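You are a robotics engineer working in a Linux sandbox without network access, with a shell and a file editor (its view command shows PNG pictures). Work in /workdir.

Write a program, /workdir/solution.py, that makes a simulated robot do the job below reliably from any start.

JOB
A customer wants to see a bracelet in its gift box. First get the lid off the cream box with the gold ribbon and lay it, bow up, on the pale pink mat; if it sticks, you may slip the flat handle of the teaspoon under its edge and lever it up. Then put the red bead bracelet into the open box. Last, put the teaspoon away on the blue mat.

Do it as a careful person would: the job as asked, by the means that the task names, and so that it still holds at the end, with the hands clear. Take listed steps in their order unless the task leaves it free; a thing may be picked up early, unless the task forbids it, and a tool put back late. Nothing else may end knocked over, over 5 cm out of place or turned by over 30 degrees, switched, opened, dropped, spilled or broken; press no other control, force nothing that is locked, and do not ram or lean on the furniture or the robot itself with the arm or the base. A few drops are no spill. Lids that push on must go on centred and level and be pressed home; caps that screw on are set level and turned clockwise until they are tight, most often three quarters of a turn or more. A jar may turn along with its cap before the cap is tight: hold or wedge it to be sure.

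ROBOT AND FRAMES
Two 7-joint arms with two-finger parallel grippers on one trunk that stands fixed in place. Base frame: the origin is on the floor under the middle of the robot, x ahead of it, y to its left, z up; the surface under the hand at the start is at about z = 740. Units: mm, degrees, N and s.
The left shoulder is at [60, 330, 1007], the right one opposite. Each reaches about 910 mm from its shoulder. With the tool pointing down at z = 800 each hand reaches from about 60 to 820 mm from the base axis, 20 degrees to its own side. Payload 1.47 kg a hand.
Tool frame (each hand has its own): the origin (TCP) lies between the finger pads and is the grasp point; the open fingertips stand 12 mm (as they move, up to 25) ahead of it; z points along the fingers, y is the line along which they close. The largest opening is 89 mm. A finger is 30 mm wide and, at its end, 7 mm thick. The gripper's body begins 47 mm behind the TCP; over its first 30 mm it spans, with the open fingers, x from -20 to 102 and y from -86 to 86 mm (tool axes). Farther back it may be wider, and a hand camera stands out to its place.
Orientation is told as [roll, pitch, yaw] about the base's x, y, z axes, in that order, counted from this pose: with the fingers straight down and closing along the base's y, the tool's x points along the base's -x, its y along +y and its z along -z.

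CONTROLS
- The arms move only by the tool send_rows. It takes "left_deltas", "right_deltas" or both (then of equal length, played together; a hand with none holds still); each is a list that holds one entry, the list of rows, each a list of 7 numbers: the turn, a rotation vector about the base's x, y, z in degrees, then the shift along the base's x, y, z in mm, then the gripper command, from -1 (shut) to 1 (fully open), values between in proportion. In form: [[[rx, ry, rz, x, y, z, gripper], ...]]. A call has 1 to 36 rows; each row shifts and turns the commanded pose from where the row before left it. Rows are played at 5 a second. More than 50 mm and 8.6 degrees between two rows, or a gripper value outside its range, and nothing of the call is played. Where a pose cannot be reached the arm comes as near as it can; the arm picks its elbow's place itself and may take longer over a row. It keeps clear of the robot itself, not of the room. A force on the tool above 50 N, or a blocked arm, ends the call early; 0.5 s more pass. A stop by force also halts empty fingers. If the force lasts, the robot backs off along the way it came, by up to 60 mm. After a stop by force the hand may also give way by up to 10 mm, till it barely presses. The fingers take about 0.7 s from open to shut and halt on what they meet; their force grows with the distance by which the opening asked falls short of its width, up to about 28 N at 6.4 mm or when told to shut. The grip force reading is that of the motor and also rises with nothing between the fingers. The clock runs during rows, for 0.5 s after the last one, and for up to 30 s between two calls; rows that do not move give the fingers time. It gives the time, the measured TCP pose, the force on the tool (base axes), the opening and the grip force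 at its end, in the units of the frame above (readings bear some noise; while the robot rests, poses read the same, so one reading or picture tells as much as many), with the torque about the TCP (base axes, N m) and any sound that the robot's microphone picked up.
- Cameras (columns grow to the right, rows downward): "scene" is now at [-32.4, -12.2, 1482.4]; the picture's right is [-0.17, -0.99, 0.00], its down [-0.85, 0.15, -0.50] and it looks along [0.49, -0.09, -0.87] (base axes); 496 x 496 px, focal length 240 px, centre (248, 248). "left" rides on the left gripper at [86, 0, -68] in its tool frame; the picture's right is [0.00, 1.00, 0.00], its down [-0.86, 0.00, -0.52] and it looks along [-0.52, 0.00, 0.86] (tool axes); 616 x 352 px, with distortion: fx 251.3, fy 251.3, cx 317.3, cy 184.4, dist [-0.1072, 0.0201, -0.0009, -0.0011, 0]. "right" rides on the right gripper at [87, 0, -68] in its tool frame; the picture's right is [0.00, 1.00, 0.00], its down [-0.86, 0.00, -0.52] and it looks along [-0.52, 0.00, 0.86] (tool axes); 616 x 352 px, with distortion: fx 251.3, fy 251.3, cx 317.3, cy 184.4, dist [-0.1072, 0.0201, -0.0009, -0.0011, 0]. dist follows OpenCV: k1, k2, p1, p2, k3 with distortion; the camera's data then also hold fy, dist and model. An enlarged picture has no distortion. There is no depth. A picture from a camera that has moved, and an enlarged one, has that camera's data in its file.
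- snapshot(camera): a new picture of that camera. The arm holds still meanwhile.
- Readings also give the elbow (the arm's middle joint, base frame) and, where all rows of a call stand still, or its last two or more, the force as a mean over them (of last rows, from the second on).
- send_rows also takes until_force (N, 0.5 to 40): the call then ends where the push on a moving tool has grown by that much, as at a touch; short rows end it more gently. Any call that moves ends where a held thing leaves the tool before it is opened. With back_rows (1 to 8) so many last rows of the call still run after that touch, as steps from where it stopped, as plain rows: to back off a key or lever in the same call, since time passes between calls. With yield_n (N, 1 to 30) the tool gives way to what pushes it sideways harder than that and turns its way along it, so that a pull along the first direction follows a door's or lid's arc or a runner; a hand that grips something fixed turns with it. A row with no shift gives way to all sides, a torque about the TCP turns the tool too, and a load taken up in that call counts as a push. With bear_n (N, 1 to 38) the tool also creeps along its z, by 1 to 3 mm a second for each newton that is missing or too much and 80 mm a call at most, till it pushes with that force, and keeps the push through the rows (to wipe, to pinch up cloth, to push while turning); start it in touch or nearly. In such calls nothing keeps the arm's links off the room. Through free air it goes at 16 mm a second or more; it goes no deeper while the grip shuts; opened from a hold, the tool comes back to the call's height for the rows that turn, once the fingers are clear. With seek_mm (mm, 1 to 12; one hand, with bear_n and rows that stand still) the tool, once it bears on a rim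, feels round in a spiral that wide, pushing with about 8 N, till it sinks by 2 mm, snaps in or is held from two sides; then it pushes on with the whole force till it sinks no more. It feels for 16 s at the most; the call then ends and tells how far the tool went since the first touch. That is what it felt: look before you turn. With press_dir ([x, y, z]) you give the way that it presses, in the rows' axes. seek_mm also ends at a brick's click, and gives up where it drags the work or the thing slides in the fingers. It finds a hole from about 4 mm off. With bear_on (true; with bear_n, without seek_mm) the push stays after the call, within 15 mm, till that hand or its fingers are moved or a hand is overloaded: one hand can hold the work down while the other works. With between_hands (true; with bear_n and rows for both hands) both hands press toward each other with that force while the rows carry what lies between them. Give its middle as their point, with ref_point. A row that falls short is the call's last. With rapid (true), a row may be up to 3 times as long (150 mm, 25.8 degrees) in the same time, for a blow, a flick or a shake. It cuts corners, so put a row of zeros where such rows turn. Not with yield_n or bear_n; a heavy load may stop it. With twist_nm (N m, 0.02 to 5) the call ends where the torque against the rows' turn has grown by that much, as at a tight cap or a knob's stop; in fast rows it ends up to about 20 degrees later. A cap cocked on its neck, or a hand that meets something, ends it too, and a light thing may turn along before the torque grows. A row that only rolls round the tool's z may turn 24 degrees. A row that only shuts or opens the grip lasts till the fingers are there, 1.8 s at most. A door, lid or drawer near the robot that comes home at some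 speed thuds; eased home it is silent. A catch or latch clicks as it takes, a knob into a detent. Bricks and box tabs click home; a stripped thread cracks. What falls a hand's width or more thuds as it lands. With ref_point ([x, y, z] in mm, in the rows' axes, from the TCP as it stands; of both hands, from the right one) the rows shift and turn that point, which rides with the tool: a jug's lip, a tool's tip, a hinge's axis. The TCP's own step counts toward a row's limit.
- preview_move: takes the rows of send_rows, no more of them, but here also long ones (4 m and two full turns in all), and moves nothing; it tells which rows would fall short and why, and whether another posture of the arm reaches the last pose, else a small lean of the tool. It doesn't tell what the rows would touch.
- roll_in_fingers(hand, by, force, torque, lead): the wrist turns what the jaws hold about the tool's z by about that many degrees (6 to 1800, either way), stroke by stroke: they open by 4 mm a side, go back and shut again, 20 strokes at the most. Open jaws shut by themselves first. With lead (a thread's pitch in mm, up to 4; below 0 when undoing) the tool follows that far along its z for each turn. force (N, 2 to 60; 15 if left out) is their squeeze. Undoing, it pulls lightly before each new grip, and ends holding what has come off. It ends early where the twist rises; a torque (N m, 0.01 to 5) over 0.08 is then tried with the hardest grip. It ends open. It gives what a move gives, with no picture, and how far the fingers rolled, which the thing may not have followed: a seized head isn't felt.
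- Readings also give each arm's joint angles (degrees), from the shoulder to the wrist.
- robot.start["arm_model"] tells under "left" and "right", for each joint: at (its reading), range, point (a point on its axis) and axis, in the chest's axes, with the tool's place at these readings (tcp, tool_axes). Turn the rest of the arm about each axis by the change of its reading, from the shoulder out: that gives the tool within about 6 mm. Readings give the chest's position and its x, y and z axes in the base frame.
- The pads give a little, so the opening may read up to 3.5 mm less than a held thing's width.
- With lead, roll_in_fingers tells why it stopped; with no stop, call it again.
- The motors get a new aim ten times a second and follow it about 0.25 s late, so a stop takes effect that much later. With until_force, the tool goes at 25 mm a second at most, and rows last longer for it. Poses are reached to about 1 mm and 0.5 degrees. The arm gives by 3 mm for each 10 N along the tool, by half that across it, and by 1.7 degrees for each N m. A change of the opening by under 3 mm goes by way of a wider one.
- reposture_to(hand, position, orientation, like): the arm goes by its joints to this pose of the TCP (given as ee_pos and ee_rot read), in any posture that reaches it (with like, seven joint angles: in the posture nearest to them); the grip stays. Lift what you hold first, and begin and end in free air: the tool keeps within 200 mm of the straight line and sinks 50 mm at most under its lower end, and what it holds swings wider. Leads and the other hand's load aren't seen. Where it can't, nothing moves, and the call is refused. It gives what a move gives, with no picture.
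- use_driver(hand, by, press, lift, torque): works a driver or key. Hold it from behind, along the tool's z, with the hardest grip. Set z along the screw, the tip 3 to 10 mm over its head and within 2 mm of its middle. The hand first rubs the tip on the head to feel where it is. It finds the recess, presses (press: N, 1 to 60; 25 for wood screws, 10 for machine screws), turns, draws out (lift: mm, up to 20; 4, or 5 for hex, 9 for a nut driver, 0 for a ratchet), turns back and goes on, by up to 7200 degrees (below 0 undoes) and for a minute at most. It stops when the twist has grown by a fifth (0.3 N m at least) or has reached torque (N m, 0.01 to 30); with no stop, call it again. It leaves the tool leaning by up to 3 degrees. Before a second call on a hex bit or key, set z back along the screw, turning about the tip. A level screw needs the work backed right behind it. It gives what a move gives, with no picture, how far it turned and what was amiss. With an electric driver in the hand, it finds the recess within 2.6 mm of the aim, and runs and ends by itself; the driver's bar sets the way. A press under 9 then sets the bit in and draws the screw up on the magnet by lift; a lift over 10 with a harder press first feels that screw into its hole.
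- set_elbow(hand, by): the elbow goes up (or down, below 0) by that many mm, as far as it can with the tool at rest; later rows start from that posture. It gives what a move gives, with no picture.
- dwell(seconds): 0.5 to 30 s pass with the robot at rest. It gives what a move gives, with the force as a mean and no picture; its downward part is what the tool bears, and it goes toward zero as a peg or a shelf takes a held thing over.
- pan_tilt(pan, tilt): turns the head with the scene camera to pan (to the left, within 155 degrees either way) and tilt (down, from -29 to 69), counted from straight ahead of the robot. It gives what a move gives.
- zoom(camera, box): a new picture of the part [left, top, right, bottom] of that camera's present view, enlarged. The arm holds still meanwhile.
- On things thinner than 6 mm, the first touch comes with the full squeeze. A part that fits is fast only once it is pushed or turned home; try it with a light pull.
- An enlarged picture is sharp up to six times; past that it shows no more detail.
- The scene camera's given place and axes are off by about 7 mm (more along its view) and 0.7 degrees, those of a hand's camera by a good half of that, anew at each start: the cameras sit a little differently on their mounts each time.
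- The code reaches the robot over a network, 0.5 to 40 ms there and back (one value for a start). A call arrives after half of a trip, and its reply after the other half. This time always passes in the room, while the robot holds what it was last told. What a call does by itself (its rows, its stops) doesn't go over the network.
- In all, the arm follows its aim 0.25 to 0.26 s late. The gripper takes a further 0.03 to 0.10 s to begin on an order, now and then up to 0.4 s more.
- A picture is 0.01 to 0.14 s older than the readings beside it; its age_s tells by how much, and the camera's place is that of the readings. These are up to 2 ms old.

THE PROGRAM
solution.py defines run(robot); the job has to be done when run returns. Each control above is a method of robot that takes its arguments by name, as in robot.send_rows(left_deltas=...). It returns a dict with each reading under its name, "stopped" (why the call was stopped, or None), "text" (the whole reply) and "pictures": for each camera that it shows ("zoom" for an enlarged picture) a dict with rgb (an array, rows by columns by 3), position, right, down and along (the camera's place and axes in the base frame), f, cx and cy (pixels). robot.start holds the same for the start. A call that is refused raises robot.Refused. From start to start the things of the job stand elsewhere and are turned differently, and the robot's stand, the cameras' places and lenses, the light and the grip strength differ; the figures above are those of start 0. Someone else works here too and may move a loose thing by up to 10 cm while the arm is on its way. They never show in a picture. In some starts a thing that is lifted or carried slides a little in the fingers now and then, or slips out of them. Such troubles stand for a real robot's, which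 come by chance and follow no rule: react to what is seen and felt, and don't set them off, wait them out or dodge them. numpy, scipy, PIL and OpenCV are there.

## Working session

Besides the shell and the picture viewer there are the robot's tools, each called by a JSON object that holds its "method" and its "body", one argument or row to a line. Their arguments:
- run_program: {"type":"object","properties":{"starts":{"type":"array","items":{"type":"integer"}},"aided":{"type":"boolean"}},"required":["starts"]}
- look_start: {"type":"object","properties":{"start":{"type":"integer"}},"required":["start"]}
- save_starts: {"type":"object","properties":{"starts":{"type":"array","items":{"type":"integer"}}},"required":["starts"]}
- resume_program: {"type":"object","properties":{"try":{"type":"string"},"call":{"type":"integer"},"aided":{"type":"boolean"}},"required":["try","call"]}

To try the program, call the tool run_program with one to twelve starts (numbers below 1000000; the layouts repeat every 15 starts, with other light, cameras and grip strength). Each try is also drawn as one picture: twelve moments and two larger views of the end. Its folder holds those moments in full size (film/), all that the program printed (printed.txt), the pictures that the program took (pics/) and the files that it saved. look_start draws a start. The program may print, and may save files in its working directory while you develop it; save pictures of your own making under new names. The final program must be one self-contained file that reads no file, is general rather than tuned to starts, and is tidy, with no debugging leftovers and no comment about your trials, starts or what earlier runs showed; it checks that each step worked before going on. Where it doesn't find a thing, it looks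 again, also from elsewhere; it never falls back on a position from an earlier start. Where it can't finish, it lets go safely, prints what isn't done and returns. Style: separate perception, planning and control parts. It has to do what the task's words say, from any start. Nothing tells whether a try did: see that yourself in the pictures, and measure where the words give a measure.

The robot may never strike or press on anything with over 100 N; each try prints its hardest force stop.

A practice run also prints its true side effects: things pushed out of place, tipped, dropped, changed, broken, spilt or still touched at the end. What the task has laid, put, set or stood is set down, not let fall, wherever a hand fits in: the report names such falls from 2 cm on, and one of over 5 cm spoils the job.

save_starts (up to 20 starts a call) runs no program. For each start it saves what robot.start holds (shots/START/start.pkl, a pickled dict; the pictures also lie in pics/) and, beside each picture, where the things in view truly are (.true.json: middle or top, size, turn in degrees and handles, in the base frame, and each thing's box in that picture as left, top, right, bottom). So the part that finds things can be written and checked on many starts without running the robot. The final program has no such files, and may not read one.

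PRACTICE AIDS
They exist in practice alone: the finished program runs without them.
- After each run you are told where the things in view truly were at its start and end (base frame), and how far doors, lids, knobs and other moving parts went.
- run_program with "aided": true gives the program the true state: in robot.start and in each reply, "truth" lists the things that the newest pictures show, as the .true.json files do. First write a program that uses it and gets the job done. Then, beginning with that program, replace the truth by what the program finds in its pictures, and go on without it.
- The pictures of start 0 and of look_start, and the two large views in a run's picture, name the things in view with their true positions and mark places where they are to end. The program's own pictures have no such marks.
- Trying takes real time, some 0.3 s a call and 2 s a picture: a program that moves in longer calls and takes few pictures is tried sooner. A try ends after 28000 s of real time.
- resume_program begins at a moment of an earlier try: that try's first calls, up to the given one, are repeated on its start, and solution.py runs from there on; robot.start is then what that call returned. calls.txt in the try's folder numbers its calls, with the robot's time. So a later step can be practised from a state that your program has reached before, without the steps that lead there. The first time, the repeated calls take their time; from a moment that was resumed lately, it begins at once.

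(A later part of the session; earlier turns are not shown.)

```bash
cd /workdir; cat src/b_see.py
```

```text
# ======================================================================================== perception

class View:
    """One picture as colour layers, with the means to look up points of the room in them.

    The layers are logarithms of colour ratios, counted from the colour of the desk's wood in the
    same picture, so that exposure and colour cast drop out.
    """

    def __init__(self, picture, camera_shift=0.0):
        self.camera = picture
        self.origin = np.array(picture["position"], float) + camera_shift
        self.axes = np.array([picture["right"], picture["down"], picture["along"]], float)
        rgb = cv2.GaussianBlur(picture["rgb"].astype(np.float32), (0, 0), 0.7)
        red, green, blue = cv2.split(np.log(rgb + 8))
        yellow, warm = green - blue, red - green
        wood = (yellow > 0.2) & (yellow < 0.55) & (warm > 0.03) & (warm < 0.35) & (rgb[..., 1] > 90)
        self.yellow = yellow - (np.median(yellow[wood]) if wood.mean() > 0.02 else 0.33)
        self.warm = warm - (np.median(warm[wood]) if wood.mean() > 0.02 else 0.15)
        self.light = green - (np.median(green[wood]) if wood.mean() > 0.02 else 5.2)
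        self.clear = np.ones(green.shape, np.float32)

    def hide_fingers(self, hand, opening):
        inner, tip = opening / 2 - 2, -fingertip_lead(opening) - 2
        for side in (-1, 1):
            for front, back, thickness in ((0, 16, 11), (14, 36, 20), (32, 70, 50)):
                block = list(product((-17, 17), (side * inner, side * (inner + thickness)),
                                     (tip + front, tip + back)))
                fill(self.clear, self.pixels(hand.place(block)), 0)

    def pixels(self, points):
        camera = self.camera
        local = (np.asarray(points) - self.origin) @ self.axes.T
        flat = local[..., :2] / np.maximum(local[..., 2:], 1.0)
        if camera.get("dist") is not None:
            square = np.minimum((flat ** 2).sum(-1, keepdims=True), 4.0)
            flat = flat * (1 + camera["dist"][0] * square + camera["dist"][1] * square ** 2)
        return flat * [camera["f"], camera.get("fy", camera["f"])] + [camera["cx"], camera["cy"]]

    def sample(self, layer, points):
        return lookup(layer, self.pixels(points))

    def mean(self, layer, points):
        """The layer's mean over those of the points that can be seen; it fades where few of them can."""
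        pixels = self.pixels(points)
        seen = lookup(self.clear, pixels)
        return float((lookup(layer, pixels) * seen).sum() / max(seen.sum(), 0.4 * seen.size))

    def onto_height(self, point, z):
        """Where the line of sight through the point meets the height z."""
        ray = point - self.origin
        return self.origin + ray * (z - self.origin[2]) / ray[2]

    @cached_property
    def gold(self):
        return ramp(self.yellow, 0.08, 0.2) * ramp(self.warm, 0.25, 0.18) * ramp(self.light, -1.2, -0.9)

    @cached_property
    def pale(self):
        return ramp(self.yellow, -0.06, -0.16) * ramp(self.light, -1.2, -0.9) * (1 - self.blue)

    @cached_property
    def red(self):
        return ramp(self.warm, 0.15, 0.4) * ramp(self.warm + self.yellow, -0.2, 0.0)

    @cached_property
    def blue(self):
        return ramp(self.warm, -0.19, -0.25) * ramp(self.yellow, -0.25, -0.31) * ramp(self.light, -0.6, -0.4)

    @cached_property
    def pink(self):
        return ramp(self.yellow, -0.2, -0.26) * ramp(self.light, -0.15, 0.0) * (1 - self.blue)

    @cached_property
    def steel(self):
        """Grey or dark: neither wood nor the blue mat."""
        grey = ramp(-self.yellow + 0.15 * ramp(self.light, -0.1, -0.7), 0.12, 0.26)
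        return grey * (1 - self.blue) * (1 - self.red)


def lookup(layer, pixels):
    pixels = np.asarray(pixels, np.float32)
    table = pixels if pixels.ndim == 3 else pixels.reshape(1, -1, 2)
    return cv2.remap(layer, table, None, cv2.INTER_LINEAR).reshape(pixels.shape[:-1])


def fill(image, pixels, value):
    """Paint the convex hull of the pixels."""
    hull = cv2.convexHull(np.clip(pixels * 16, -1e6, 1e6).round().astype(np.int32))
    cv2.fillConvexPoly(image, hull, value, shift=4)


class Plan:
    """A level square grid around a point, on which a view's layers appear as from straight above."""

    def __init__(self, centre, half, step):
        self.step = step
        line = np.arange(-half, half + step / 2, step)
        self.points = centre + np.stack([*np.meshgrid(line, line), np.zeros((line.size,) * 2)], axis=-1)

    def of(self, view, layer):
        return view.sample(layer * view.clear, self.points)

    def kernel(self, half):
        """The x and y offsets of the cells of a filter that reaches so far."""
        count = int(half / self.step)
        return np.mgrid[-count:count + 1, -count:count + 1][::-1] * self.step

    def disc(self, radius):
        return (np.hypot(*self.kernel(radius)) <= radius).astype(np.uint8)

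    def cells(self, points):
        return (np.asarray(points)[..., :2] - self.points[0, 0, :2]) / self.step

    def peaks(self, score, count, least):
        """The cells of the highest local maxima, best first."""
        tops = np.argwhere((score == ndimage.maximum_filter(score, int(50 / self.step))) & (score > least))
        return sorted(map(tuple, tops), key=lambda cell: -score[cell])[:count]


def average(layer, mask):
    return cv2.filter2D(layer, -1, (mask / mask.sum()).astype(np.float32), borderType=cv2.BORDER_CONSTANT)


@dataclass(frozen=True)
class Sighting:
    pose: Pose
    score: float


def best_of(sightings, least):
    best = max(sightings, key=lambda sighting: sighting.score, default=None)
    return best if best and best.score >= least else None


def climb(score, start, steps):
    """The nearest summit of the score and its height. A value whose first step is zero stays as it is."""
    moves = np.diag(steps)[np.flatnonzero(steps)]
    taken = np.zeros(len(moves))
    for size in (1.0, -0.5):
        simplex = taken + size * np.vstack([np.zeros(len(moves)), np.eye(len(moves))])
        result = optimize.minimize(lambda trial: -score(start + trial @ moves), taken, method="Nelder-Mead",
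                                   options={"initial_simplex": simplex, "xatol": 0.05, "fatol": 1e-3})
        taken = result.x
    return start + taken @ moves, -float(result.fun)


def refine(view, score, pose, shift=4.0, depth=0.0, turn=0.0, lean=0.0):
    """The best pose near this one: shifted level, moved along the line of sight, turned and leaned."""
    ray = (pose.point - view.origin) / np.linalg.norm(pose.point - view.origin)

    def changed(change):
        return Pose(pose.point + [*change[:2], 0] + change[2] * ray, pose.yaw + change[3], pose.lean + change[4:])

    change, best = climb(lambda change: score(changed(change)), np.zeros(6), [shift, shift, depth, turn, lean, lean])
    return Sighting(changed(change), best)


def cuboid(side, height):
    """The corners of a square block that hangs under the origin."""
    return np.array(list(product((-side / 2, side / 2), (-side / 2, side / 2), (0, -height))))


def outline_steps(view, layer, corners):
    """By how much the layer rises outward across a convex body's outline, and each sample's weight."""
    hull = cv2.convexHull(view.pixels(corners).astype(np.float32))[:, 0]
    sides = np.roll(hull, -1, axis=0) - hull
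    lengths = np.linalg.norm(sides, axis=1)[:, None] + 1e-6
    outward = (sides[:, ::-1] * [1, -1] / lengths)[:, None]
    rim = hull[:, None] + np.linspace(0.08, 0.92, 12)[:, None] * sides[:, None]
    gaps = max(1.0, lengths.sum() / 400) * np.array([1.0, 2.5, 5.5])[:, None, None, None]
    inside, outside = rim - gaps * outward, rim + gaps * outward
    weights = lookup(view.clear, inside) * lookup(view.clear, outside) * lengths / (36 * lengths.sum())
    return lookup(layer, outside) - lookup(layer, inside), weights


def outline_contrast(view, corners):
    """How much of the outline of a convex body lies on a step in the picture's yellowness (0 to 1)."""
    steps, weights = outline_steps(view, view.yellow, corners)
    return float((ramp(abs(steps), 0.02, 0.16) * weights).sum() / max(weights.sum(), 0.5))


def mount_error(view, hand, opening):
    """How far a hand camera sits off its given place, in the hand's axes, from the dark fingertips' outline."""
    brightness = np.minimum(np.exp(view.light), 0.7)
    tip = -fingertip_lead(opening)
    tips = [np.array(list(product((-FINGER_HALF_WIDTH, FINGER_HALF_WIDTH),
                                  (side * opening / 2, side * (opening / 2 + 7)), (tip, tip + 12))))
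            for side in (-1, 1)]

    def score(error):
        outlines = [outline_steps(view, brightness, hand.place(corners - error)) for corners in tips]
        return np.mean([(np.maximum(steps, 0) * weights).sum() for steps, weights in outlines])

    error, best = climb(score, max(np.array(list(product(range(-12, 13, 3), repeat=3))), key=score), [2, 2, 2])
    return error if best > 0.17 else None


def gold_parts():
    """The ribbon and bow as convex bodies, from the middle of the lid's top; x runs along the ribbon."""
    half, edge = RIBBON_WIDTH / 2, LID_SIDE / 2
    along, across = heading(BOW_SKEW), heading(BOW_SKEW + 90)
    turns = heading(np.arange(0, 360, 30))
    radius = BOW_LENGTH / 4
    loop = radius * (1 + turns[:, :1]) * along + BOW_HEIGHT / 2 * (1 + turns[:, 1:2]) * UP
    loop = np.vstack([loop + half * across, loop - half * across])
    band = np.array(list(product((-edge, edge), (-half, half), (0,))))
    skirt = np.array(list(product((edge,), (-half, half), (0, -LID_SKIRT))))
    return [band, loop, loop * [-1, -1, 1]], {1: skirt, -1: skirt * [-1, 1, 1]}


def fit_lid(view, guesses, tilted):
    """The best pose of the lid near the guesses, by the gold that it should show and by its outline."""
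    on_top, on_skirt = gold_parts()
    frame = view.pixels(guesses[0].place(cuboid(LID_SIDE + 50, 70) + 30 * UP))
    low = np.maximum(frame.min(0), 0).astype(int)
    high = np.minimum(frame.max(0), view.clear.shape[::-1]).astype(int)
    if (high - low).min() < 8:
        return Sighting(guesses[0], 0.0)
    clear = view.clear[low[1]:high[1], low[0]:high[0]]
    gold = view.gold[low[1]:high[1], low[0]:high[0]] * clear
    gold_area = gold.sum()

    def score(pose):
        eye = pose.local(view.origin)
        expected = np.zeros_like(gold)
        for part in on_top + [skirt for side, skirt in on_skirt.items() if side * eye[0] > LID_SIDE / 2]:
            fill(expected, view.pixels(pose.place(part)) - low, 1)
        overlap = 2 * np.vdot(expected, gold) / (np.vdot(expected, clear) + gold_area + 1)
        return 0.7 * overlap + 0.3 * outline_contrast(view, pose.place(cuboid(LID_SIDE, LID_SKIRT)))

    guesses = sorted(guesses, key=score, reverse=True)
    rivals = [guesses[0]] + [guess for guess in guesses if abs(wrap(guess.yaw - guesses[0].yaw, 180)) > 45][:1]
    fits = [refine(view, score, guess, turn=6, depth=8 if tilted else 0) for guess in rivals]
    best = best_of(fits, 0)
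    if tilted:
        leaning = best_of([refine(view, score, fit.pose, turn=3, depth=6, lean=10) for fit in fits], 0)
        if leaning.score > best.score + 0.02:
            best = leaning
    return best


def find_lid(view, centre, half, close):
    """The middle of the lid's top and the line of its ribbon. A close view also tells its height and tilt."""
    plan = Plan(at_height(centre, centre[2] if close else LID_SEATED_Z), half + 60, 3.0)
    gold, pale = plan.of(view, view.gold), plan.of(view, view.pale)
    likeness = np.minimum(average(gold, plan.disc(35)), average(pale, plan.disc(60)))
    sightings = []
    for cell in plan.peaks(likeness * average(gold, plan.disc(24)), 2, 0.03):
        sightings.append(fit_lid(view, [Pose(plan.points[cell], yaw) for yaw in range(0, 180, 10)], close))
    return best_of(sightings, 0.55)


def find_box(view, centre, half):
    """The middle of the open box's rim and the line of one side."""
    plan = Plan(at_height(centre, DESK_Z + BOX_HEIGHT), half + 80, 3.0)
    pale = plan.of(view, view.pale)
    inside = np.array(list(product(np.linspace(-40, 40, 7), np.linspace(-40, 40, 7), (0,))))

    def score(pose):
        filled = view.mean(np.maximum(view.pale, view.red), pose.place(inside))
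        return outline_contrast(view, pose.place(cuboid(BOX_SIDE, BOX_HEIGHT))) * filled

    sightings = []
    for cell in plan.peaks(2 * average(pale, plan.disc(55)) - average(pale, plan.disc(85)), 3, 0.4):
        guesses = [Pose(plan.points[cell] + [x, y, 0], yaw)
                   for x, y, yaw in product((-10, 0, 10), (-10, 0, 10), range(0, 90, 10))]
        sightings.append(refine(view, score, max(guesses, key=score), turn=5, depth=4))
    return best_of([s for s in sightings if abs(s.pose.point[2] - DESK_Z - BOX_HEIGHT) < 20], 0.5)


def ring_score(view, pose):
    circle = heading(np.arange(0, 360, 5))
    beads = np.vstack([circle * (RING_RADIUS + offset) for offset in (-4, -2, 0, 2, 4)])
    beside = np.vstack([circle * (RING_RADIUS + offset) for offset in (-14, 14)])
    return view.mean(view.red, pose.place(beads)) - view.mean(view.red, pose.place(beside))


def fit_ring(view, guess):
    """The best pose of the bracelet near the guess, with its height and tilt."""
    def score(pose):
        return ring_score(view, pose) - 0.002 * np.linalg.norm(pose.lean - guess.lean)

    return refine(view, score, refine(view, score, guess, depth=6).pose, shift=2, depth=4, lean=8)


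def find_ring(view, centre, half, close):
    """The middle of the red bracelet. A close view also tells its height and tilt."""
    plan = Plan(at_height(centre, DESK_Z + BEAD_RADIUS + 2), half + 50, 2.0)
    red = plan.of(view, view.red)
    radius = np.hypot(*plan.kernel(RING_RADIUS + 8))
    likeness = average(red, abs(radius - RING_RADIUS) < 7) - average(red, radius < RING_RADIUS - 14)
    guesses = [Pose(plan.points[cell]) for cell in plan.peaks(likeness, 2, 0.1)]
    if close:
        return best_of([fit_ring(view, guess) for guess in guesses], 0.35)
    return best_of([refine(view, lambda pose: ring_score(view, pose), guess) for guess in guesses], 0.25)


def spoon_zones(x, y):
    """Masks over offsets from the spoon's middle (x toward the bowl): bowl, round it, handle, either side."""
    tip = SPOON_LENGTH / 2
    neck = tip - BOWL_LENGTH

    def oval(margin):
        return np.hypot((x - tip + BOWL_LENGTH / 2) / (BOWL_LENGTH / 2 + margin), y / (BOWL_WIDTH / 2 + margin)) < 1

    stem = (x > -tip + 2) & (x < neck - 4)
    return [oval(-1), oval(9) & ~oval(2) & ((x > neck + 15) | (abs(y) > 6)), stem & (abs(y) < 3),
            stem & (y > 6) & (y < 12), stem & (y < -6) & (y > -12)]


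def spoon_likeness(bowl, round_bowl, handle, left, right):
    parts = bowl - round_bowl, handle - np.maximum(left, right)
    return (2 * np.minimum(*parts) + np.maximum(*parts)) / 3


def find_spoon(view, centre, half):
    """The middle of the spoon and the way that its bowl points."""
    plan = Plan(at_height(centre, DESK_Z + SPOON_RISE), half + 80, 2.0)
    dark = plan.of(view, (view.light < -0.55).astype(np.float32))
    floor = cv2.dilate(cv2.morphologyEx(dark, cv2.MORPH_OPEN, plan.disc(11)), plan.disc(2))
    steel = plan.of(view, view.steel) * (1 - 0.7 * floor) + 0.3 * (1 - view.sample(view.clear, plan.points))
    x, y = plan.kernel(SPOON_LENGTH / 2 + 10)
    yaws = np.arange(0, 360, 6)
    likeness = np.array([spoon_likeness(*(average(steel, zone) for zone in spoon_zones(c * x + s * y, c * y - s * x)))
                         for c, s, _ in heading(yaws)])
    zones = [np.stack([x[zone], y[zone], 0 * x[zone]], axis=-1) for zone in spoon_zones(x, y)]

    def score(pose):
        return spoon_likeness(*(lookup(steel, plan.cells(pose.place(zone))).mean() for zone in zones))

    guesses = [Pose(plan.points[cell], yaws[likeness.argmax(0)[cell]]) for cell in plan.peaks(likeness.max(0), 3, 0.15)]
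    return best_of([refine(view, score, guess, shift=2, turn=3) for guess in guesses], 0.3)


@dataclass(frozen=True, eq=False)
class Mat:
    plan: Plan
    corners: np.ndarray
    room: np.ndarray                                  # per cell: how far the mat's edge or a thing on it is

    @property
    def middle(self):
        return at_height(self.corners.mean(0), DESK_Z + MAT_THICKNESS)

    def room_at(self, points):
        return lookup(self.room, self.plan.cells(points))

    def margin(self, point):
        """How far inside the mat's edge the point lies."""
        return cv2.pointPolygonTest(self.corners, (float(point[0]), float(point[1])), True)


def find_mat(view, colour, centre, half):
    """The largest rectangle of this colour ('blue' or 'pink') that lies wholly in view, and its free room."""
    plan = Plan(at_height(centre, DESK_Z + MAT_THICKNESS), half + 200, 2.0)
    coloured = plan.of(view, getattr(view, colour)) > 0.5
    light = view.sample(view.light, plan.points)
    marks = abs(light - cv2.GaussianBlur(light, (0, 0), 2.5)) > 0.04
    patches = cv2.morphologyEx(coloured.astype(np.uint8), cv2.MORPH_OPEN, plan.disc(8))
    contours, _ = cv2.findContours(patches, cv2.RETR_EXTERNAL, cv2.CHAIN_APPROX_SIMPLE)
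    for contour in sorted(contours, key=cv2.contourArea, reverse=True):
        rectangle = cv2.minAreaRect(contour)
        sides = np.array(rectangle[1]) * plan.step
        if sides.min() > 200 and sides.max() < 450 and cv2.contourArea(contour) > 0.75 * np.prod(rectangle[1]):
            cells = cv2.boxPoints(rectangle)
            free = np.zeros_like(patches)
            fill(free, cells, 1)
            room = cv2.distanceTransform(free * (coloured & ~marks), cv2.DIST_L2, 5) * plan.step
            return Mat(plan, (cells * plan.step + plan.points[0, 0, :2]).astype(np.float32), room)
    return None
```

```bash
cd /workdir; cat ctl.py; cat exp.py; cat devlib.py
```

```text
import numpy as np, cv2, pickle, os, time
from dataclasses import dataclass, replace
from scipy.spatial.transform import Rotation
np.set_printoptions(precision=1,suppress=True,linewidth=160)
UP=np.array([0,0,1.]);FINGERS_DOWN=np.diag([-1.,1.,-1.])
def heading(a): return np.array([np.cos(np.radians(a)),np.sin(np.radians(a)),0.])
def bearing(v): return float(np.degrees(np.arctan2(v[1],v[0])))
def wrap(a,period=360.): return (a+period/2)%period-period/2
def rot(v): return Rotation.from_rotvec(v,degrees=True).as_matrix()
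def attitude(yaw,lean=(0,0)): return rot([lean[1],-lean[0],0])@rot([0,0,yaw])@FINGERS_DOWN
@dataclass
class Pose:
    p:np.ndarray; yaw:float; lean:np.ndarray
    def __post_init__(s): s.p=np.array(s.p,float);s.lean=np.array(s.lean,float)[:2]
    @property
    def R(s): return attitude(s.yaw,s.lean)
    def shifted(s,d): return Pose(s.p+d,s.yaw,s.lean)
    def towards(s,o,k): return Pose(s.p+k*(o.p-s.p),s.yaw+k*(o.yaw-s.yaw),s.lean+k*(o.lean-s.lean))
def tip(w): return np.interp(w,[0,15,30,45,60,75,89],[24.4,25.1,24.8,23.5,21.1,17.2,12.2])
def need(pose,side='left'):
    z=pose.R[:,2];v=pose.p-246.8*z-[60,330 if side=='left' else -330,1007];a=v@z
    return np.hypot(np.linalg.norm(v-a*z)-76,a)
class Arm:
    def __init__(s,robot,side):
        s.robot,s.side=robot,side;s.yaw=0.;s.cmd=1.;s.take(robot.start)
    def take(s,r):
        s.r=r;k=s.side
        R=Rotation.from_euler('xyz',r[k+'_ee_rot'],degrees=True).as_matrix()@FINGERS_DOWN
        z=R[:,2];t=np.degrees(np.arccos(np.clip(-z[2],-1,1)));lean=z[:2]*t/max(np.hypot(*z[:2]),1e-9)
        y=bearing((rot([lean[1],-lean[0],0]).T@R@FINGERS_DOWN)[:,0])
        s.yaw+=wrap(y-s.yaw);s.pose=Pose(r[k+'_ee_pos'],s.yaw,lean)
        s.width=r[k+'_grip_width'];s.gf=r[k+'_grip_force'];return r
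    def send(s,rows,**kw): return s.take(s.robot.send_rows(**{s.side+'_deltas':[rows]},**kw))
    def move(s,goal,step=40,turn=7,ease=True,**kw):
        a=s.pose
        n=max(np.linalg.norm(goal.p-a.p)/step,(abs(goal.yaw-a.yaw)+np.linalg.norm(goal.lean-a.lean))/turn)
        n=int(np.ceil(n*(np.pi/2 if ease else 1)))or 1
        k=np.arange(n+1)/n
        if ease:k=(1-np.cos(np.pi*k))/2
        path=[a.towards(goal,x) for x in k]
        for i in range(0,n,20):
            seg=path[i:i+21];rows=[]
            for u,v in zip(seg,seg[1:]):
                rows.append([*Rotation.from_matrix(v.R@u.R.T).as_rotvec(degrees=True),*(v.p-u.p),s.cmd])
            r=s.send(np.array(rows).tolist(),**kw)
            if r['stopped']:return r['stopped']
    def settle(s,goal,**kw):
        return s.move(goal,**kw) or s.move(goal,ease=False)
    def grip(s,w):
        s.cmd=float(np.clip(w/44.5-1,-1,1));return s.send([[0,0,0,0,0,0,s.cmd]])
    def show(s,tag):
        extra=[l[:100] for l in s.r['text'].split('\n') if not l.startswith(('t:','left_','right_','chest','head','left joints','right joints'))]
        print(tag,s.pose.p,round(s.pose.yaw),np.round(s.pose.lean),'F',s.r[s.side+'_force'],'w',s.width,s.gf,'q',np.round(s.r[s.side+'_joint angles']).astype(int).tolist()[4:],*extra)
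def project(p,X):
    d=np.array(X,float)-p['position']
    x,y=d@p['right']/(d@p['along']), d@p['down']/(d@p['along'])
    return p['cx']+p['f']*x,p['cy']+p['f']*y
class Rec:
    def __init__(s,robot,L,R):
        s.robot=robot;s.arms=dict(left=L,right=R);s.truth={};s.n=0;s.id='%x'%(int(abs(sum(robot.start['left_ee_pos'])*10+robot.start['pictures']['scene']['position'][0]*1e4+robot.start['pictures']['scene']['rgb'].sum())))
        s.run=os.urandom(2).hex();s.scene=robot.start['pictures']['scene'];s.note(robot.start)
    def note(s,r):
        for t in r.get('truth') or []:
            o=s.truth.get(t['name'])
            if o and t['name']not in s.mine and 'stopper' not in t['name'] and not t['name'].endswith('bead') and np.linalg.norm(np.subtract(o['centre'],t['centre']))>4:print('  MOVED',t['name'],o['centre'],t['centre'],o.get('yaw'),t.get('yaw'),'t',s.arms['left'].r['t'])
            s.truth[t['name']]=t
    mine=()
    def pic(s,cam,tag,X=None,half=None):
        if X is None: r=s.robot.snapshot(camera=cam);p=r['pictures'][cam]
        else:
            if cam=='scene':c=s.scene;W,H=496,496
            else:
                a=s.arms[cam].pose;R=a.R;W,H=616,352
                c=dict(position=a.p+R@[86.5,0,-68],right=R@[0,1,0],down=R@[-.856,0,-.517],along=R@[-.517,0,.856],f=251.3,cx=317.3,cy=184.4)
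            u,v=project(c,X);h=min(H/2,half*c['f']/np.linalg.norm(np.array(X)-c['position']));w=h*W/H
            u=np.clip(u,w,W-w);v=np.clip(v,h,H-h)
            r=s.robot.zoom(camera=cam,box=[int(u-w),int(v-h),int(u+w),int(v+h)]);p=r['pictures']['zoom']
        s.note(r);s.n+=1
        pickle.dump(dict(pic=p,cam=cam,tag=tag,truth=r.get('truth'),all=dict(s.truth),reading={h:{k:v for k,v in a.r.items() if k.startswith(h)} for h,a in s.arms.items()}),open(f'/workdir/data/{s.id}_{s.run}_{s.n:02d}_{tag}.pkl','wb'))
        return p
    def C(s,n): return np.array(s.truth[n]['centre'],float)
    def T(s,*names):
        for n in names:
            t=s.truth.get(n);print('   TRUE',n,t and (t['centre'],t['yaw'],t['tilt'],t['foot_top_z']))
import builtins
def run(robot):
    L,R=Arm(robot,'left'),Arm(robot,'right');d=Rec(robot,L,R)
    global print
    log=open(f'/workdir/data/{d.id}_{d.run}.log','w')
    def print(*a):
        builtins.print(*a,file=log,flush=True)
        if 'MOVED' in a[0] or '!' in a[0]: builtins.print(*a)
    R.move(Pose([330,-400,1080],0,[0,0]))
    L.move(Pose([330,330,1100],0,[0,0]))
    d.pic('scene','survey');d.pic('scene','surveyz',[520,100,740],330);d.pic('right','survey');d.pic('left','survey')
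    def approach(n,plan,tag,hover):
        for it in range(3):
            C=d.C(n);G=plan()
            L.move(G.shifted(hover));d.pic('left',tag+'near');d.pic('left',tag+'nearz',C,100)
            if np.linalg.norm(d.C(n)-C)>4:print('! at hover');continue
            L.move(G.shifted([0,0,25]),step=15);d.pic('left',tag+'low')
            if np.linalg.norm(d.C(n)-C)>4:print('! at low');L.move(G.shifted(hover));continue
            if L.move(G,step=5,ease=False,until_force=4):L.show('! stop')
            else:L.move(G)
            d.pic('left',tag+'at')
            if np.linalg.norm(d.C(n)-C)>4:print('! at grasp');L.move(G.shifted(hover));continue
            return G
    # lid
    L.cmd=48/44.5-1
    def lidplan():
        B=d.C('box lid');bow=d.truth['box lid']['yaw']+8
        psi,be=next((p,b) for p,b in[(0,25),(10,25),(15,32),(15,38),(18,40)] if need(Pose([*B[:2],860],bow+p,b*heading(bow+p+180)).shifted(-8*b/38*heading(bow+p+180)))<625 or p==18)
        yaw=bow+psi;f=heading(yaw+180);G=Pose([0,0,0],yaw,be*f)
        G.p=np.array([*B[:2],786+15*np.sin(np.radians(be))])+9*be/38*f-25*G.R[:,2];return G
    B=d.C('box lid');G=lidplan();be=np.linalg.norm(G.lean)
    L.move(Pose([B[0]-130,B[1]+30,1000],G.yaw,G.lean));d.pic('left','lidfar');d.pic('left','lidfarz',B,150)
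    L.move(G.shifted([-30,0,90]))
    G=approach('box lid',lidplan,'lid',[0,0,50]);be=np.linalg.norm(G.lean);B=d.C('box lid')
    d.mine=('box lid',)
    L.grip(26);L.grip(0);L.show('lid')
    L.move(L.pose.shifted([0,0,42]),step=6);d.pic('left','lidheld');d.pic('scene','lifted',B,120);d.T('box lid','gift box')
    if d.C('gift box')[2]>765 or d.C('box lid')[2]<815:print('! lid stuck')
    rel=L.pose.R.T@(d.C('box lid')-L.pose.p)
    L.move(L.pose.shifted([-135,0,0]),step=25)
    M=d.C('pink bead mat')
    for dy in range(0,100,10):
        y2=125;P=Pose([0,0,0],y2,be*heading(y2+180));P.p=np.array([M[0]+15,M[1]+dy,770+15])-P.R@rel
        if need(P)<638:break
    if L.move(Pose([*P.p[:2],P.p[2]+10],P.yaw,P.lean),step=30,turn=5):L.show('! lid carry')
    d.pic('right','lidplace');d.pic('left','lidplace');d.T('box lid');print('rel',rel,L.pose.R.T@(d.C('box lid')-L.pose.p))
    L.move(P.shifted([0,0,-27]),step=3,ease=False,until_force=2);L.show('liddown %d'%dy)
    L.grip(48);L.move(L.pose.shifted([0,0,45]-20*heading(-50)),step=15);d.pic('left','lidput');L.move(L.pose.shifted([-50,80,100]));d.pic('left','lidput2');d.pic('right','lidput3');d.T('box lid')
    # box look
    X=d.C('gift box')
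    V=Pose([X[0]-70,X[1]+10,960],150,31*heading(-30));L.move(V);L.show('boxview');d.pic('left','boxfar');d.pic('left','boxfarz',X,110)
    # bracelet
    n='red stock bracelet';L.cmd=32/44.5-1
    C=d.C(n)
    L.move(Pose([C[0]-60,C[1]-30,950],0,[-5,0]));d.pic('left','ringfar');d.pic('left','ringfarz',C,120)
    approach(n,lambda:Pose([d.C(n)[0],d.C(n)[1]-33,741.5+tip(30)],0,[0,0]),'ring',[-15,0,60])
    d.mine=('box lid',n)
    L.grip(0);L.show('ring')
    L.move(L.pose.shifted([0,0,25]),step=8);d.pic('left','ringheld');d.T(n)
    rel=L.pose.R.T@(d.C(n)-L.pose.p);print('rel',rel)
    if L.move(Pose([min(X[0]-130,L.pose.p[0]),L.pose.p[1]-30,810],0,[0,0]),step=25):L.show('! ring carry')
    for it in range(2):
        X=d.C('gift box');az=-18;t=30
        P=Pose([0,0,0],az+90,t*heading(az))
        P.p=np.array([X[0],X[1],742+5.5+33*np.sin(np.radians(t))])-P.R@rel
        if it==0:
            if L.move(Pose([X[0]-110,X[1]+10,P.p[2]+50],P.yaw,P.lean),step=25,turn=5):L.show('! ring carry')
            d.pic('left','ringcarry')
        if L.settle(P.shifted([0,0,50]),step=20):L.show('! ring carry')
        d.pic('left','ringover');L.show('over need %d'%need(P));d.T(n,'gift box');print('rel',L.pose.R.T@(d.C(n)-L.pose.p))
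        if np.linalg.norm(d.C('gift box')-X)<4:break
    L.move(P.shifted([0,0,-15]),step=4,until_force=3,ease=False);L.show('touch');d.pic('left','ringin');d.T(n)
    L.move(L.pose.shifted([0,0,-18]),step=3,until_force=10,ease=False);L.show('press');d.pic('left','ringin2');d.T(n,'gift box')
    L.grip(21);L.move(L.pose.shifted([-10,0,60]),step=8);d.pic('left','ringput');d.T(n,'gift box')
    L.move(V);d.pic('left','ringput2');d.pic('left','ringput2z',X,110)
    # spoon
    n='bead spoon';C=d.C(n);L.cmd=32/44.5-1
    L.move(Pose([C[0]-20,C[1],960],150,20*heading(-30)));d.pic('left','spoonfar');d.pic('left','spoonfarz',C,130)
    def spoonplan():
        C=d.C(n);sy=d.truth[n]['yaw'];yaw=np.clip(150+wrap(sy+180-150),-15,320)
        return Pose(np.array([*C[:2],741.5+tip(15)])-8*heading(sy),yaw,[0,0])
    G=approach(n,spoonplan,'spoon',[0,0,70])
    d.mine=('box lid','red stock bracelet',n)
    L.grip(0);L.show('spoon')
    L.move(L.pose.shifted([0,0,25]),step=8);d.pic('left','spoonheld');d.T(n)
    M=d.C('blue bead mat');P=Pose([M[0]+45,M[1]+90,G.p[2]+4],90 if G.yaw<180 else 270,[0,0])
    if L.move(P.shifted([0,0,22]),step=25,turn=6):L.show('! spoon carry')
    d.pic('left','spooncarry');d.T(n)
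    L.move(P.shifted([0,0,-8]),step=3,until_force=2,ease=False);L.show('spoondown')
    L.grip(30);L.move(L.pose.shifted([0,0,70]),step=20);d.pic('left','spoonput');L.move(Pose([M[0],M[1]+120,980],130,20*heading(-50)));d.pic('left','spoonput2');d.pic('right','end');d.T(n)
import numpy as np, cv2, pickle, time
from scipy.spatial.transform import Rotation as Rot
np.set_printoptions(precision=1,suppress=True,linewidth=160)
R0=np.diag([-1.,1.,-1.])
def rpy(r,p,y): return Rot.from_euler('xyz',[r,p,y],degrees=True).as_matrix()@R0
def to_rpy(R): return Rot.from_matrix(R@R0).as_euler('xyz',degrees=True)
def proj(p,X):
    d=np.array(X,float)-p['position']
    x,y=d@p['right']/(d@p['along']), d@p['down']/(d@p['along'])
    if 'dist' in p:
        k=p['dist'];r2=x*x+y*y;s=1+k[0]*r2+k[1]*r2*r2;x,y=x*s,y*s
    return p['cx']+p['f']*x,p['cy']+p['f']*y
class Dev:
    def __init__(s,robot):
        s.robot=robot;s.r=robot.start;s.cams=dict(robot.start.get('pictures') or {});s.truth={}
        s.g={h:np.clip(robot.start[h+'_grip_width']/44.5-1,-1,1) for h in('left','right')}
        for h in s.g:
            if s.g[h]>0.95:s.g[h]=1.
            if robot.start[h+'_grip_force']>8:s.g[h]=-1.
        s.note(robot.start)
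    def note(s,r):
        for t in r.get('truth') or []: s.truth[t['name']]=t
        if 'left_ee_pos' in r: s.r=r
        return r
    def pos(s,h): return np.array(s.r[h+'_ee_pos'],float)
    def R(s,h): return rpy(*s.r[h+'_ee_rot'])
    def F(s,h): return np.array(s.r[h+'_force'],float)
    def show(s,h,tag=''):
        r=s.r
        extra=[l for l in r['text'].split('\n') if not l.startswith(('t:','left_','right_','chest','head','left joints','right joints'))]
        print(tag,h,'t',r['t'],r[h+'_ee_pos'],r[h+'_ee_rot'],'F',r[h+'_force'],'M',r[h+'_moment'],'w',r[h+'_grip_width'],'gf',r[h+'_grip_force'],'q',np.round(r[h+'_joint angles']),[e[:110] for e in extra])
    def rows(s,h,p=None,R=None,g=None,step=40,rstep=8,rv=None,hold=0):
        p0=s.pos(h);d=np.zeros(3) if p is None else np.array(p,float)-p0
        if rv is None: rv=np.zeros(3) if R is None else np.degrees(Rot.from_matrix(R@s.R(h).T).as_rotvec())
        rv=np.array(rv,float)
        if g is not None: s.g[h]=g
        n=max(1,int(np.ceil(max(np.linalg.norm(d)/step,np.linalg.norm(rv)/rstep))))
        return [[*map(float,rv/n),*map(float,d/n),float(s.g[h])]]*n+[[0,0,0,0,0,0,float(s.g[h])]]*hold
    def move(s,h,p=None,R=None,g=None,step=40,rstep=8,rv=None,hold=0,tag='',**kw):
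        rows=s.rows(h,p,R,g,step,rstep,rv,hold)
        for i in range(0,len(rows),36):
            r=s.note(s.robot.send_rows(**{h+'_deltas':[rows[i:i+36]]},**kw))
            if r['stopped']:break
        s.show(h,tag);return r
    def rel(s,h,d,**kw): return s.move(h,s.pos(h)+d,**kw)
    def grip(s,h,w,**kw): return s.move(h,g=-1 if w<=0 else min(1,w/44.5-1),**kw)
    def snap(s,c):
        r=s.note(s.robot.snapshot(camera=c));s.cams[c]=r['pictures'][c];return s.cams[c]
    def campose(s,c):
        if c=='scene':return s.cams['scene'] if 'scene' in s.cams else s.snap('scene')
        R=s.R(c)
        return dict(position=s.pos(c)+R@[86.5,0,-68],right=R@[0,1,0],down=R@[-.856,0,-.517],along=R@[-.517,0,.856],f=251.3,cx=317.3,cy=184.4)
    def zoom(s,c,X,w):
        u,v=proj(s.campose(c),X)
        W,H=(496,496) if c=='scene' else (616,352)
        h=w*H/W
        u=np.clip(u,w,W-w);v=np.clip(v,h,H-h)
        r=s.note(s.robot.zoom(camera=c,box=[int(u-w),int(v-h),int(u+w),int(v+h)]))
        return r['pictures']['zoom']
    def T(s,*names):
        for n in names:
            t=s.truth.get(n);print('   TRUE',n,t and (t['centre'],t['yaw'],t['tilt'],t['foot_top_z']))
class Kin:
    def __init__(s,start,h):
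        m=start['arm_model'][h]
        s.q0=np.array(m['at']);s.rng=np.array(m['range']);s.pt=np.array(m['point']);s.ax=np.array(m['axis'])
        s.ax/=np.linalg.norm(s.ax,axis=1)[:,None]
        s.tcp=np.array(m['tcp']);s.R=np.array(m['tool_axes']).T;s.c=np.array(start['chest position'])
    def fk(s,q,full=False):
        R=np.eye(3);t=np.zeros(3);P=[];A=[]
        for i in range(7):
            P.append(R@s.pt[i]+t+s.c);A.append(R@s.ax[i])
            Ri=cv2.Rodrigues(s.ax[i]*np.radians(q[i]-s.q0[i]))[0]
            t=t+R@(s.pt[i]-Ri@s.pt[i]);R=R@Ri
        out=(R@s.tcp+t+s.c,R@s.R)
        return out+(np.array(P),np.array(A)) if full else out
    def ik(s,p,R,q,it=60,margin=3):
        q=np.array(q,float)
        for _ in range(it):
            pp,RR,P,A=s.fk(q,True)
            e=np.r_[p-pp,300*cv2.Rodrigues(R@RR.T)[0].ravel()]
            if np.linalg.norm(e)<0.3:break
            J=np.vstack([np.cross(A,pp-P).T,300*A.T])
            dq=np.degrees(J.T@np.linalg.solve(J@J.T+400*np.eye(6),e))
            dq*=min(1,10/np.abs(dq).max())
            q=np.clip(q+dq,s.rng[:,0]+margin,s.rng[:,1]-margin)
        return q,np.linalg.norm(e)
def tip(w): return np.interp(w,[0,15,30,45,60,75,89],[24.4,25.1,24.8,23.5,21.1,17.2,12.2])
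def frame(az,al,be,sgn=1):
    c=np.array([np.cos(np.radians(az)),np.sin(np.radians(az)),0]);n=np.array([-c[1],c[0],0]);Z=np.array([0,0,1.])
    a,b=np.radians([al,be])
    z=np.cos(b)*(np.sin(a)*c-np.cos(a)*Z)+np.sin(b)*n
    y=sgn*(np.cos(a)*c+np.sin(a)*Z)
    return np.array([np.cross(y,z),y,z]).T,c
def counter():
    import os
    try:
        n=int(open('/workdir/counter').read());open('/workdir/counter','w').write(str(n+1));return n
    except Exception as e:
        print('no counter',e,os.getcwd());return 0
```

```bash
cd /workdir; cat layouts.txt | head -60; cat ev.py; cat dbg.py; cat dm.py; cat mont.py
```

```text
== 0 [-9.9, 60.0] [423.8, 185.9, 1017.6] [426.2, -180.3, 1013.5] [ -32.4  -12.2 1482.4] 239.7
    bead spoon [363.0, 256.0, 747.0] [140.0, 29.0, 14.0] 24.0 0 [740.0, 754.0] [[345.0, 248.0, 747.0]]
    blue bead mat [458.0, 18.0, 742.0] [360.0, 245.0, 4.0] 89.0 0 [740.0, 744.0] 
    box lid [690.0, 50.0, 782.0] [109.0, 109.0, 52.0] 90.0 0 [756.0, 808.0] 
    bracelet arm [730.0, 220.0, 810.0] [150.0, 80.0, 140.0] 90.0 0 [740.0, 880.0] 
    far bead box lid [779.0, -160.0, 778.0] None None None None [[849.0, -249.0, 776.0]]
    gift box [690.0, 50.0, 761.0] [101.0, 101.0, 42.0] 90.0 0 [740.0, 782.0] 
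    long ruler [420.0, 18.0, 745.0] [319.0, 24.0, 2.0] 95.0 0 [744.0, 746.0] 
    measuring jug [560.0, 490.0, 812.0] [173.0, 120.0, 145.0] 30.0 0 [740.0, 885.0] [[629.0, 530.0, 820.0]]
    pink bead mat [488.0, -348.0, 742.0] [325.0, 275.0, 4.0] 89.0 0 [740.0, 744.0] 
    purple bracelet [730.0, 245.0, 852.0] [9.0, 76.0, 74.0] 90.0 0 [815.0, 889.0] 
    red stock bracelet [612.0, 294.0, 744.0] [78.0, 78.0, 13.0] 85.0 0 [738.0, 751.0] 
    short ruler [400.0, -335.0, 745.0] [222.0, 24.0, 2.0] 88.0 0 [744.0, 746.0] 
    spring bead stopper [496.0, -77.0, 749.0] [36.0, 16.0, 10.0] 45.0 0 [744.0, 754.0] 
    spring bead stopper [537.0, -24.0, 749.0] [36.0, 16.0, 10.0] 80.0 0 [744.0, 754.0] 
    teal bead jar [700.0, 400.0, 776.0] [56.0, 56.0, 72.0] 90.0 0 [740.0, 812.0] 
    teal jar cap [700.0, 400.0, 809.0] [57.0, 57.0, 11.0] 90.0 0 [804.0, 815.0] 
== 1 [-6.8, 55.7] [463.9, 264.8, 1014.6] [433.9, -160.7, 996.8] [ -26.6   -8.9 1487.9] 190.2
    bead spoon [270.0, 277.0, 747.0] [140.0, 29.0, 14.0] 7.0 0 [740.0, 754.0] [[251.0, 275.0, 747.0]]
    blue bead mat [358.0, 18.0, 742.0] [360.0, 245.0, 4.0] 89.0 0 [740.0, 744.0] 
    box lid [590.0, 50.0, 782.0] [109.0, 109.0, 52.0] 90.0 0 [756.0, 808.0] 
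    bracelet arm [630.0, 220.0, 810.0] [150.0, 80.0, 140.0] 90.0 0 [740.0, 880.0] 
    coral jar cap [615.0, 475.0, 809.0] [57.0, 57.0, 11.0] 90.0 0 [804.0, 815.0] 
    far bead box lid [679.0, -160.0, 778.0] None None None None [[749.0, -249.0, 776.0]]
    gift box [590.0, 50.0, 761.0] [101.0, 101.0, 42.0] 90.0 0 [740.0, 782.0] 
    long ruler [320.0, 18.0, 745.0] [319.0, 24.0, 2.0] 95.0 0 [744.0, 746.0] 
    measuring jug [460.0, 490.0, 812.0] [173.0, 120.0, 145.0] 30.0 0 [740.0, 885.0] [[529.0, 530.0, 820.0]]
    pink bead mat [388.0, -348.0, 742.0] [325.0, 275.0, 4.0] 89.0 0 [740.0, 744.0] 
    purple bracelet [630.0, 245.0, 852.0] [9.0, 76.0, 74.0] 90.0 0 [815.0, 889.0] 
    red stock bracelet [453.0, 275.0, 744.0] [78.0, 78.0, 13.0] -56.0 0 [738.0, 751.0] 
    spring bead stopper [396.0, -77.0, 749.0] [36.0, 16.0, 10.0] 45.0 0 [744.0, 754.0] 
    spring bead stopper [437.0, -24.0, 749.0] [36.0, 16.0, 10.0] 80.0 0 [744.0, 754.0] 
    teal bead jar [600.0, 400.0, 776.0] [56.0, 56.0, 72.0] 90.0 0 [740.0, 812.0] 
    teal jar cap [600.0, 400.0, 809.0] [57.0, 57.0, 11.0] 90.0 0 [804.0, 815.0] 
== 2 [-6.1, 41.8] [424.7, 184.4, 1009.3] [417.8, -199.0, 1049.0] [ -12.6   -9.6 1508.3] 198.5
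    bead spoon [466.0, 212.0, 747.0] [140.0, 29.0, 14.0] 23.0 0 [740.0, 754.0] [[448.0, 205.0, 747.0]]
    blue bead mat [558.0, -32.0, 742.0] [360.0, 245.0, 4.0] 89.0 0 [740.0, 744.0] 
    box lid [790.0, 0.0, 782.0] [109.0, 109.0, 52.0] 90.0 0 [756.0, 808.0] 
    gift box [790.0, 0.0, 761.0] [101.0, 101.0, 42.0] 90.0 0 [740.0, 782.0] 
    long ruler [520.0, -31.0, 745.0] [319.0, 24.0, 2.0] 95.0 0 [744.0, 746.0] 
    measuring jug [660.0, 440.0, 812.0] [173.0, 120.0, 145.0] 30.0 0 [740.0, 885.0] [[729.0, 480.0, 820.0]]
    pink bead mat [588.0, -398.0, 742.0] [325.0, 275.0, 4.0] 89.0 0 [740.0, 744.0] 
    purple bracelet [830.0, 195.0, 852.0] [9.0, 76.0, 74.0] 90.0 0 [815.0, 889.0] 
    red stock bracelet [605.0, 228.0, 744.0] [78.0, 78.0, 13.0] -107.0 0 [738.0, 751.0] 
    short ruler [500.0, -385.0, 745.0] [222.0, 24.0, 2.0] 88.0 0 [744.0, 746.0] 
    spring bead stopper [596.0, -127.0, 749.0] [36.0, 16.0, 10.0] 45.0 0 [744.0, 754.0] 
    spring bead stopper [637.0, -74.0, 749.0] [36.0, 16.0, 10.0] 80.0 0 [744.0, 754.0] 
== 3 [-5.9, 52.8] [423.6, 186.4, 1051.7] [438.3, -149.0, 1029.8] [ -23.2   -8.2 1491.9] 194.7
    bead spoon [476.0, 260.0, 747.0] [140.0, 29.0, 14.0] 29.0 0 [740.0, 754.0] [[459.0, 251.0, 747.0]]
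    blue bead mat [558.0, 18.0, 742.0] [360.0, 245.0, 4.0] 89.0 0 [740.0, 744.0] 
    box lid [790.0, 50.0, 782.0] [109.0, 109.0, 52.0] 90.0 0 [756.0, 808.0] 
    gift box [790.0, 50.0, 761.0] [101.0, 101.0, 42.0] 90.0 0 [740.0, 782.0] 
    long ruler [520.0, 19.0, 745.0] [319.0, 24.0, 2.0] 95.0 0 [744.0, 746.0] 
    measuring jug [660.0, 490.0, 812.0] [173.0, 120.0, 145.0] 30.0 0 [740.0, 885.0] [[729.0, 530.0, 820.0]]
    pink bead mat [588.0, -348.0, 742.0] [325.0, 275.0, 4.0] 89.0 0 [740.0, 744.0] 
    red stock bracelet [716.0, 266.0, 744.0] [78.0, 78.0, 13.0] -22.0 0 [738.0, 751.0] 
    short ruler [500.0, -335.0, 745.0] [222.0, 24.0, 2.0] 88.0 0 [744.0, 746.0] 
    spring bead stopper [596.0, -77.0, 749.0] [36.0, 16.0, 10.0] 45.0 0 [744.0, 754.0] 
    spring bead stopper [637.0, -24.0, 749.0] [36.0, 16.0, 10.0] 80.0 0 [744.0, 754.0] 
== 4 [-10.2, 53.5] [357.0, 160.5, 1091.3] [372.5, -120.9, 1093.9] [ -24.8  -13.9 1491. ] 189.5
import glob,pickle,sys,time,os
from multiprocessing import Pool
exec(open('src/a_head.py').read()+open('src/b_see.py').read())
cv2.setNumThreads(1)
np.set_printoptions(precision=1,suppress=True,linewidth=170)
import functools
@functools.cache
def mount_(run,c):
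    fn=f'data/{run}.{c}.npy'
    if os.path.exists(fn):return np.load(fn)
    for f in sorted(glob.glob(f'data/{run}_*.pkl')):
        d,v=load(f,False)
        if d['cam']==c and 'dist' in d['pic']:
            e=mount_error(v,d['hand'],d['reading'][c][c+'_grip_width'])
            if e is not None:np.save(fn,e);return e
    return np.zeros(3)
def mount(f,c): return mount_(f[5:].split('_')[0],c)
def load(f,cal=True):
    d=pickle.load(open(f,'rb'));c=d['cam']
    if c=='scene':v=View(d['pic'])
    else:
        r=d['reading'][c];R=Rotation.from_euler('xyz',r[c+'_ee_rot'],degrees=True).as_matrix()
        d['hand']=Pose.of(r[c+'_ee_pos'],R);v=View(d['pic'],d['hand'].axes@(mount(f,c) if cal else np.zeros(3)))
        if cal:v.hide_fingers(d['hand'],r[c+'_grip_width'])
    return d,v
NAMES=dict(lid='box lid',box='gift box',ring='red stock bracelet',spoon='bead spoon')
def one(a):
    kind,f=a;d,v=load(f);T={t['name']:t for t in d['truth'] or []};fresh=NAMES[kind] in T;t=T.get(NAMES[kind]) or d['all'].get(NAMES[kind])
    if t is None:return f,None,None,None,0,fresh
    C=np.array(t['centre'],float);rng=np.random.default_rng(len(f));far='survey' in d['tag']
    if kind=='lid':C[2]+=3
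    if kind=='box':C[2]+=21
    if kind=='ring':C[2]+=1.5
    c,h=(np.array([520,100,740.]),400) if far else (C+[*rng.uniform(-40,40,2),0],110)
    t0=time.time()
    s={'lid':lambda:find_lid(v,c,h,not far),'box':lambda:find_box(v,c,h),'ring':lambda:find_ring(v,c,h,not far),'spoon':lambda:find_spoon(v,c,h)}[kind]()
    dt=time.time()-t0
    if s is None:return f,None,None,t,dt,fresh
    dy={'lid':wrap(s.pose.yaw-t['yaw']+90,180),'box':wrap(s.pose.yaw-t['yaw'],90),'ring':0,'spoon':wrap(s.pose.yaw-t['yaw'])}[kind]
    return f,np.r_[s.pose.point-C,dy,s.pose.tilt-(t['tilt'] if kind!='spoon' else 0)],s.score,t,dt,fresh
if __name__=='__main__':
    kind=sys.argv[1]
    with Pool(2) as P:
        for g in sys.argv[2:]:
            fs=[f for f in sorted(glob.glob('data/'+g+'.pkl')) if 's112r15' not in f or 'survey' in f]
            res=[r for r in P.map(one,[(kind,f) for f in fs]) if r[3] is not None]
            lim=36 if 'survey' in g else 10
            ok=[r for r in res if r[1] is not None and np.hypot(*r[1][:2])<lim and abs(r[1][2])<12 and abs(r[1][3])<8 and abs(r[1][4])<8]
            if ok:
                E=np.array([r[1] for r in ok]);print(g,len(ok),'/',len(res),'mean',E.mean(0),'sd',E.std(0),'max',abs(E).max(0),'score %.2f %.2f'%(min(r[2] for r in ok),np.median([r[2] for r in ok])),'t %.1f'%np.mean([r[4] for r in res]))
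            else:print(g,0,'/',len(res))
            for r in res:
                if not any(r is o for o in ok):print('    BAD',r[0][5:-4],r[1],r[2] and round(r[2],2),'tilt',r[3]['tilt'],'' if r[5] else 'unseen')
from ev import *
from dm import tile
ims=[];labs=[]
for g in sys.argv[2:]:
    for f in sorted(glob.glob('data/'+g+'.pkl')):
        d,v=load(f);im=d['pic']['rgb'][...,::-1].copy();k=sys.argv[1];lab=''
        if k=='lid':
            C=np.array(d['all']['box lid']['centre'])+[0,0,3];s=find_lid(v,C,80,True);lay=np.dstack([v.pale,v.clear*.3,v.gold])
            if s:
                lab='%.2f t%.0f'%(s.score,s.pose.tilt)
                for p in gold_parts()[0]+[cuboid(LID_SIDE,LID_SKIRT)]:cv2.polylines(im,[cv2.convexHull(v.pixels(s.pose.place(p)).round().astype(np.int32))],True,(0,0,255),1)
        else:
            m=find_mat(v,k,np.array([480,-100,740.]),300);lay=np.dstack([getattr(v,k)]*3)
            if m:
                t=d['all'][k+' bead mat'];lab=str((m.middle-t['centre'])[:2].round())+str(np.linalg.norm(m.corners-np.roll(m.corners,1,0),axis=1)[:2].round())
                cv2.polylines(im,[v.pixels(np.c_[m.corners,[744]*4]).round().astype(np.int32)],True,(0,0,255),1)
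                c=m.plan.cells(m.middle).astype(int);lay=np.dstack([np.pad(m.room,200)[c[1]+100:c[1]+300,c[0]+25:c[0]+375]]*3);lay=np.where(lay>0,.25+lay/120,0)
        if im.shape[0]>400:im=cv2.resize(im,(616,352))
        ims+=[im,cv2.resize((np.clip(lay,0,1)*255).astype(np.uint8),(616,352))];labs+=[f[5:-4],lab]
tile(ims,labs,'pics/m.png',6,320)
import sys,glob,pickle,cv2,numpy as np,os
def load(f): return pickle.load(open(f,'rb'))
def tile(ims,labs,out,cols,w):
    ims=[cv2.resize(i,(w,int(i.shape[0]*w/i.shape[1])),interpolation=cv2.INTER_AREA) for i in ims]
    H=max(i.shape[0] for i in ims);rows=(len(ims)+cols-1)//cols;M=np.zeros((H*rows,w*cols,3),np.uint8)
    for k,(i,l) in enumerate(zip(ims,labs)):
        i=np.ascontiguousarray(i);cv2.putText(i,l,(3,12),0,0.4,(0,0,0),3);cv2.putText(i,l,(3,12),0,0.4,(0,255,255),1)
        M[k//cols*H:k//cols*H+i.shape[0],k%cols*w:k%cols*w+w]=i
    cv2.imwrite(out,M)
if __name__=='__main__':
    cols,w=int(sys.argv[1]),int(sys.argv[2]);fs=[]
    for g in sys.argv[3:]: fs+=sorted(glob.glob('data/'+g+'.pkl'))
    tile([load(f)['pic']['rgb'][...,::-1] for f in fs],[os.path.basename(f)[:-4][-22:] for f in fs],'pics/m.png',cols,w)
import sys,cv2,numpy as np,os
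def mont(files,out,cols=3,w=None):
    ims=[cv2.imread(f) for f in files]
    if w: ims=[cv2.resize(i,(w,int(i.shape[0]*w/i.shape[1])),interpolation=cv2.INTER_AREA if w<i.shape[1] else cv2.INTER_CUBIC) for i in ims]
    H=max(i.shape[0] for i in ims);W=max(i.shape[1] for i in ims)
    rows=(len(ims)+cols-1)//cols
    M=np.zeros((H*rows,W*cols,3),np.uint8)
    for k,(i,f) in enumerate(zip(ims,files)):
        i=i.copy(); p=f.split('/')
        lab=(p[-3] if len(p)>2 else '')+' '+p[-1]
        cv2.putText(i,lab,(3,14),0,0.45,(0,0,0),3);cv2.putText(i,lab,(3,14),0,0.45,(0,255,255),1)
        M[k//cols*H:k//cols*H+i.shape[0],k%cols*W:k%cols*W+i.shape[1]]=i
    cv2.imwrite(out,M)
if __name__=='__main__':
    mont(sys.argv[4:],sys.argv[1],int(sys.argv[2]),int(sys.argv[3]) or None)
```

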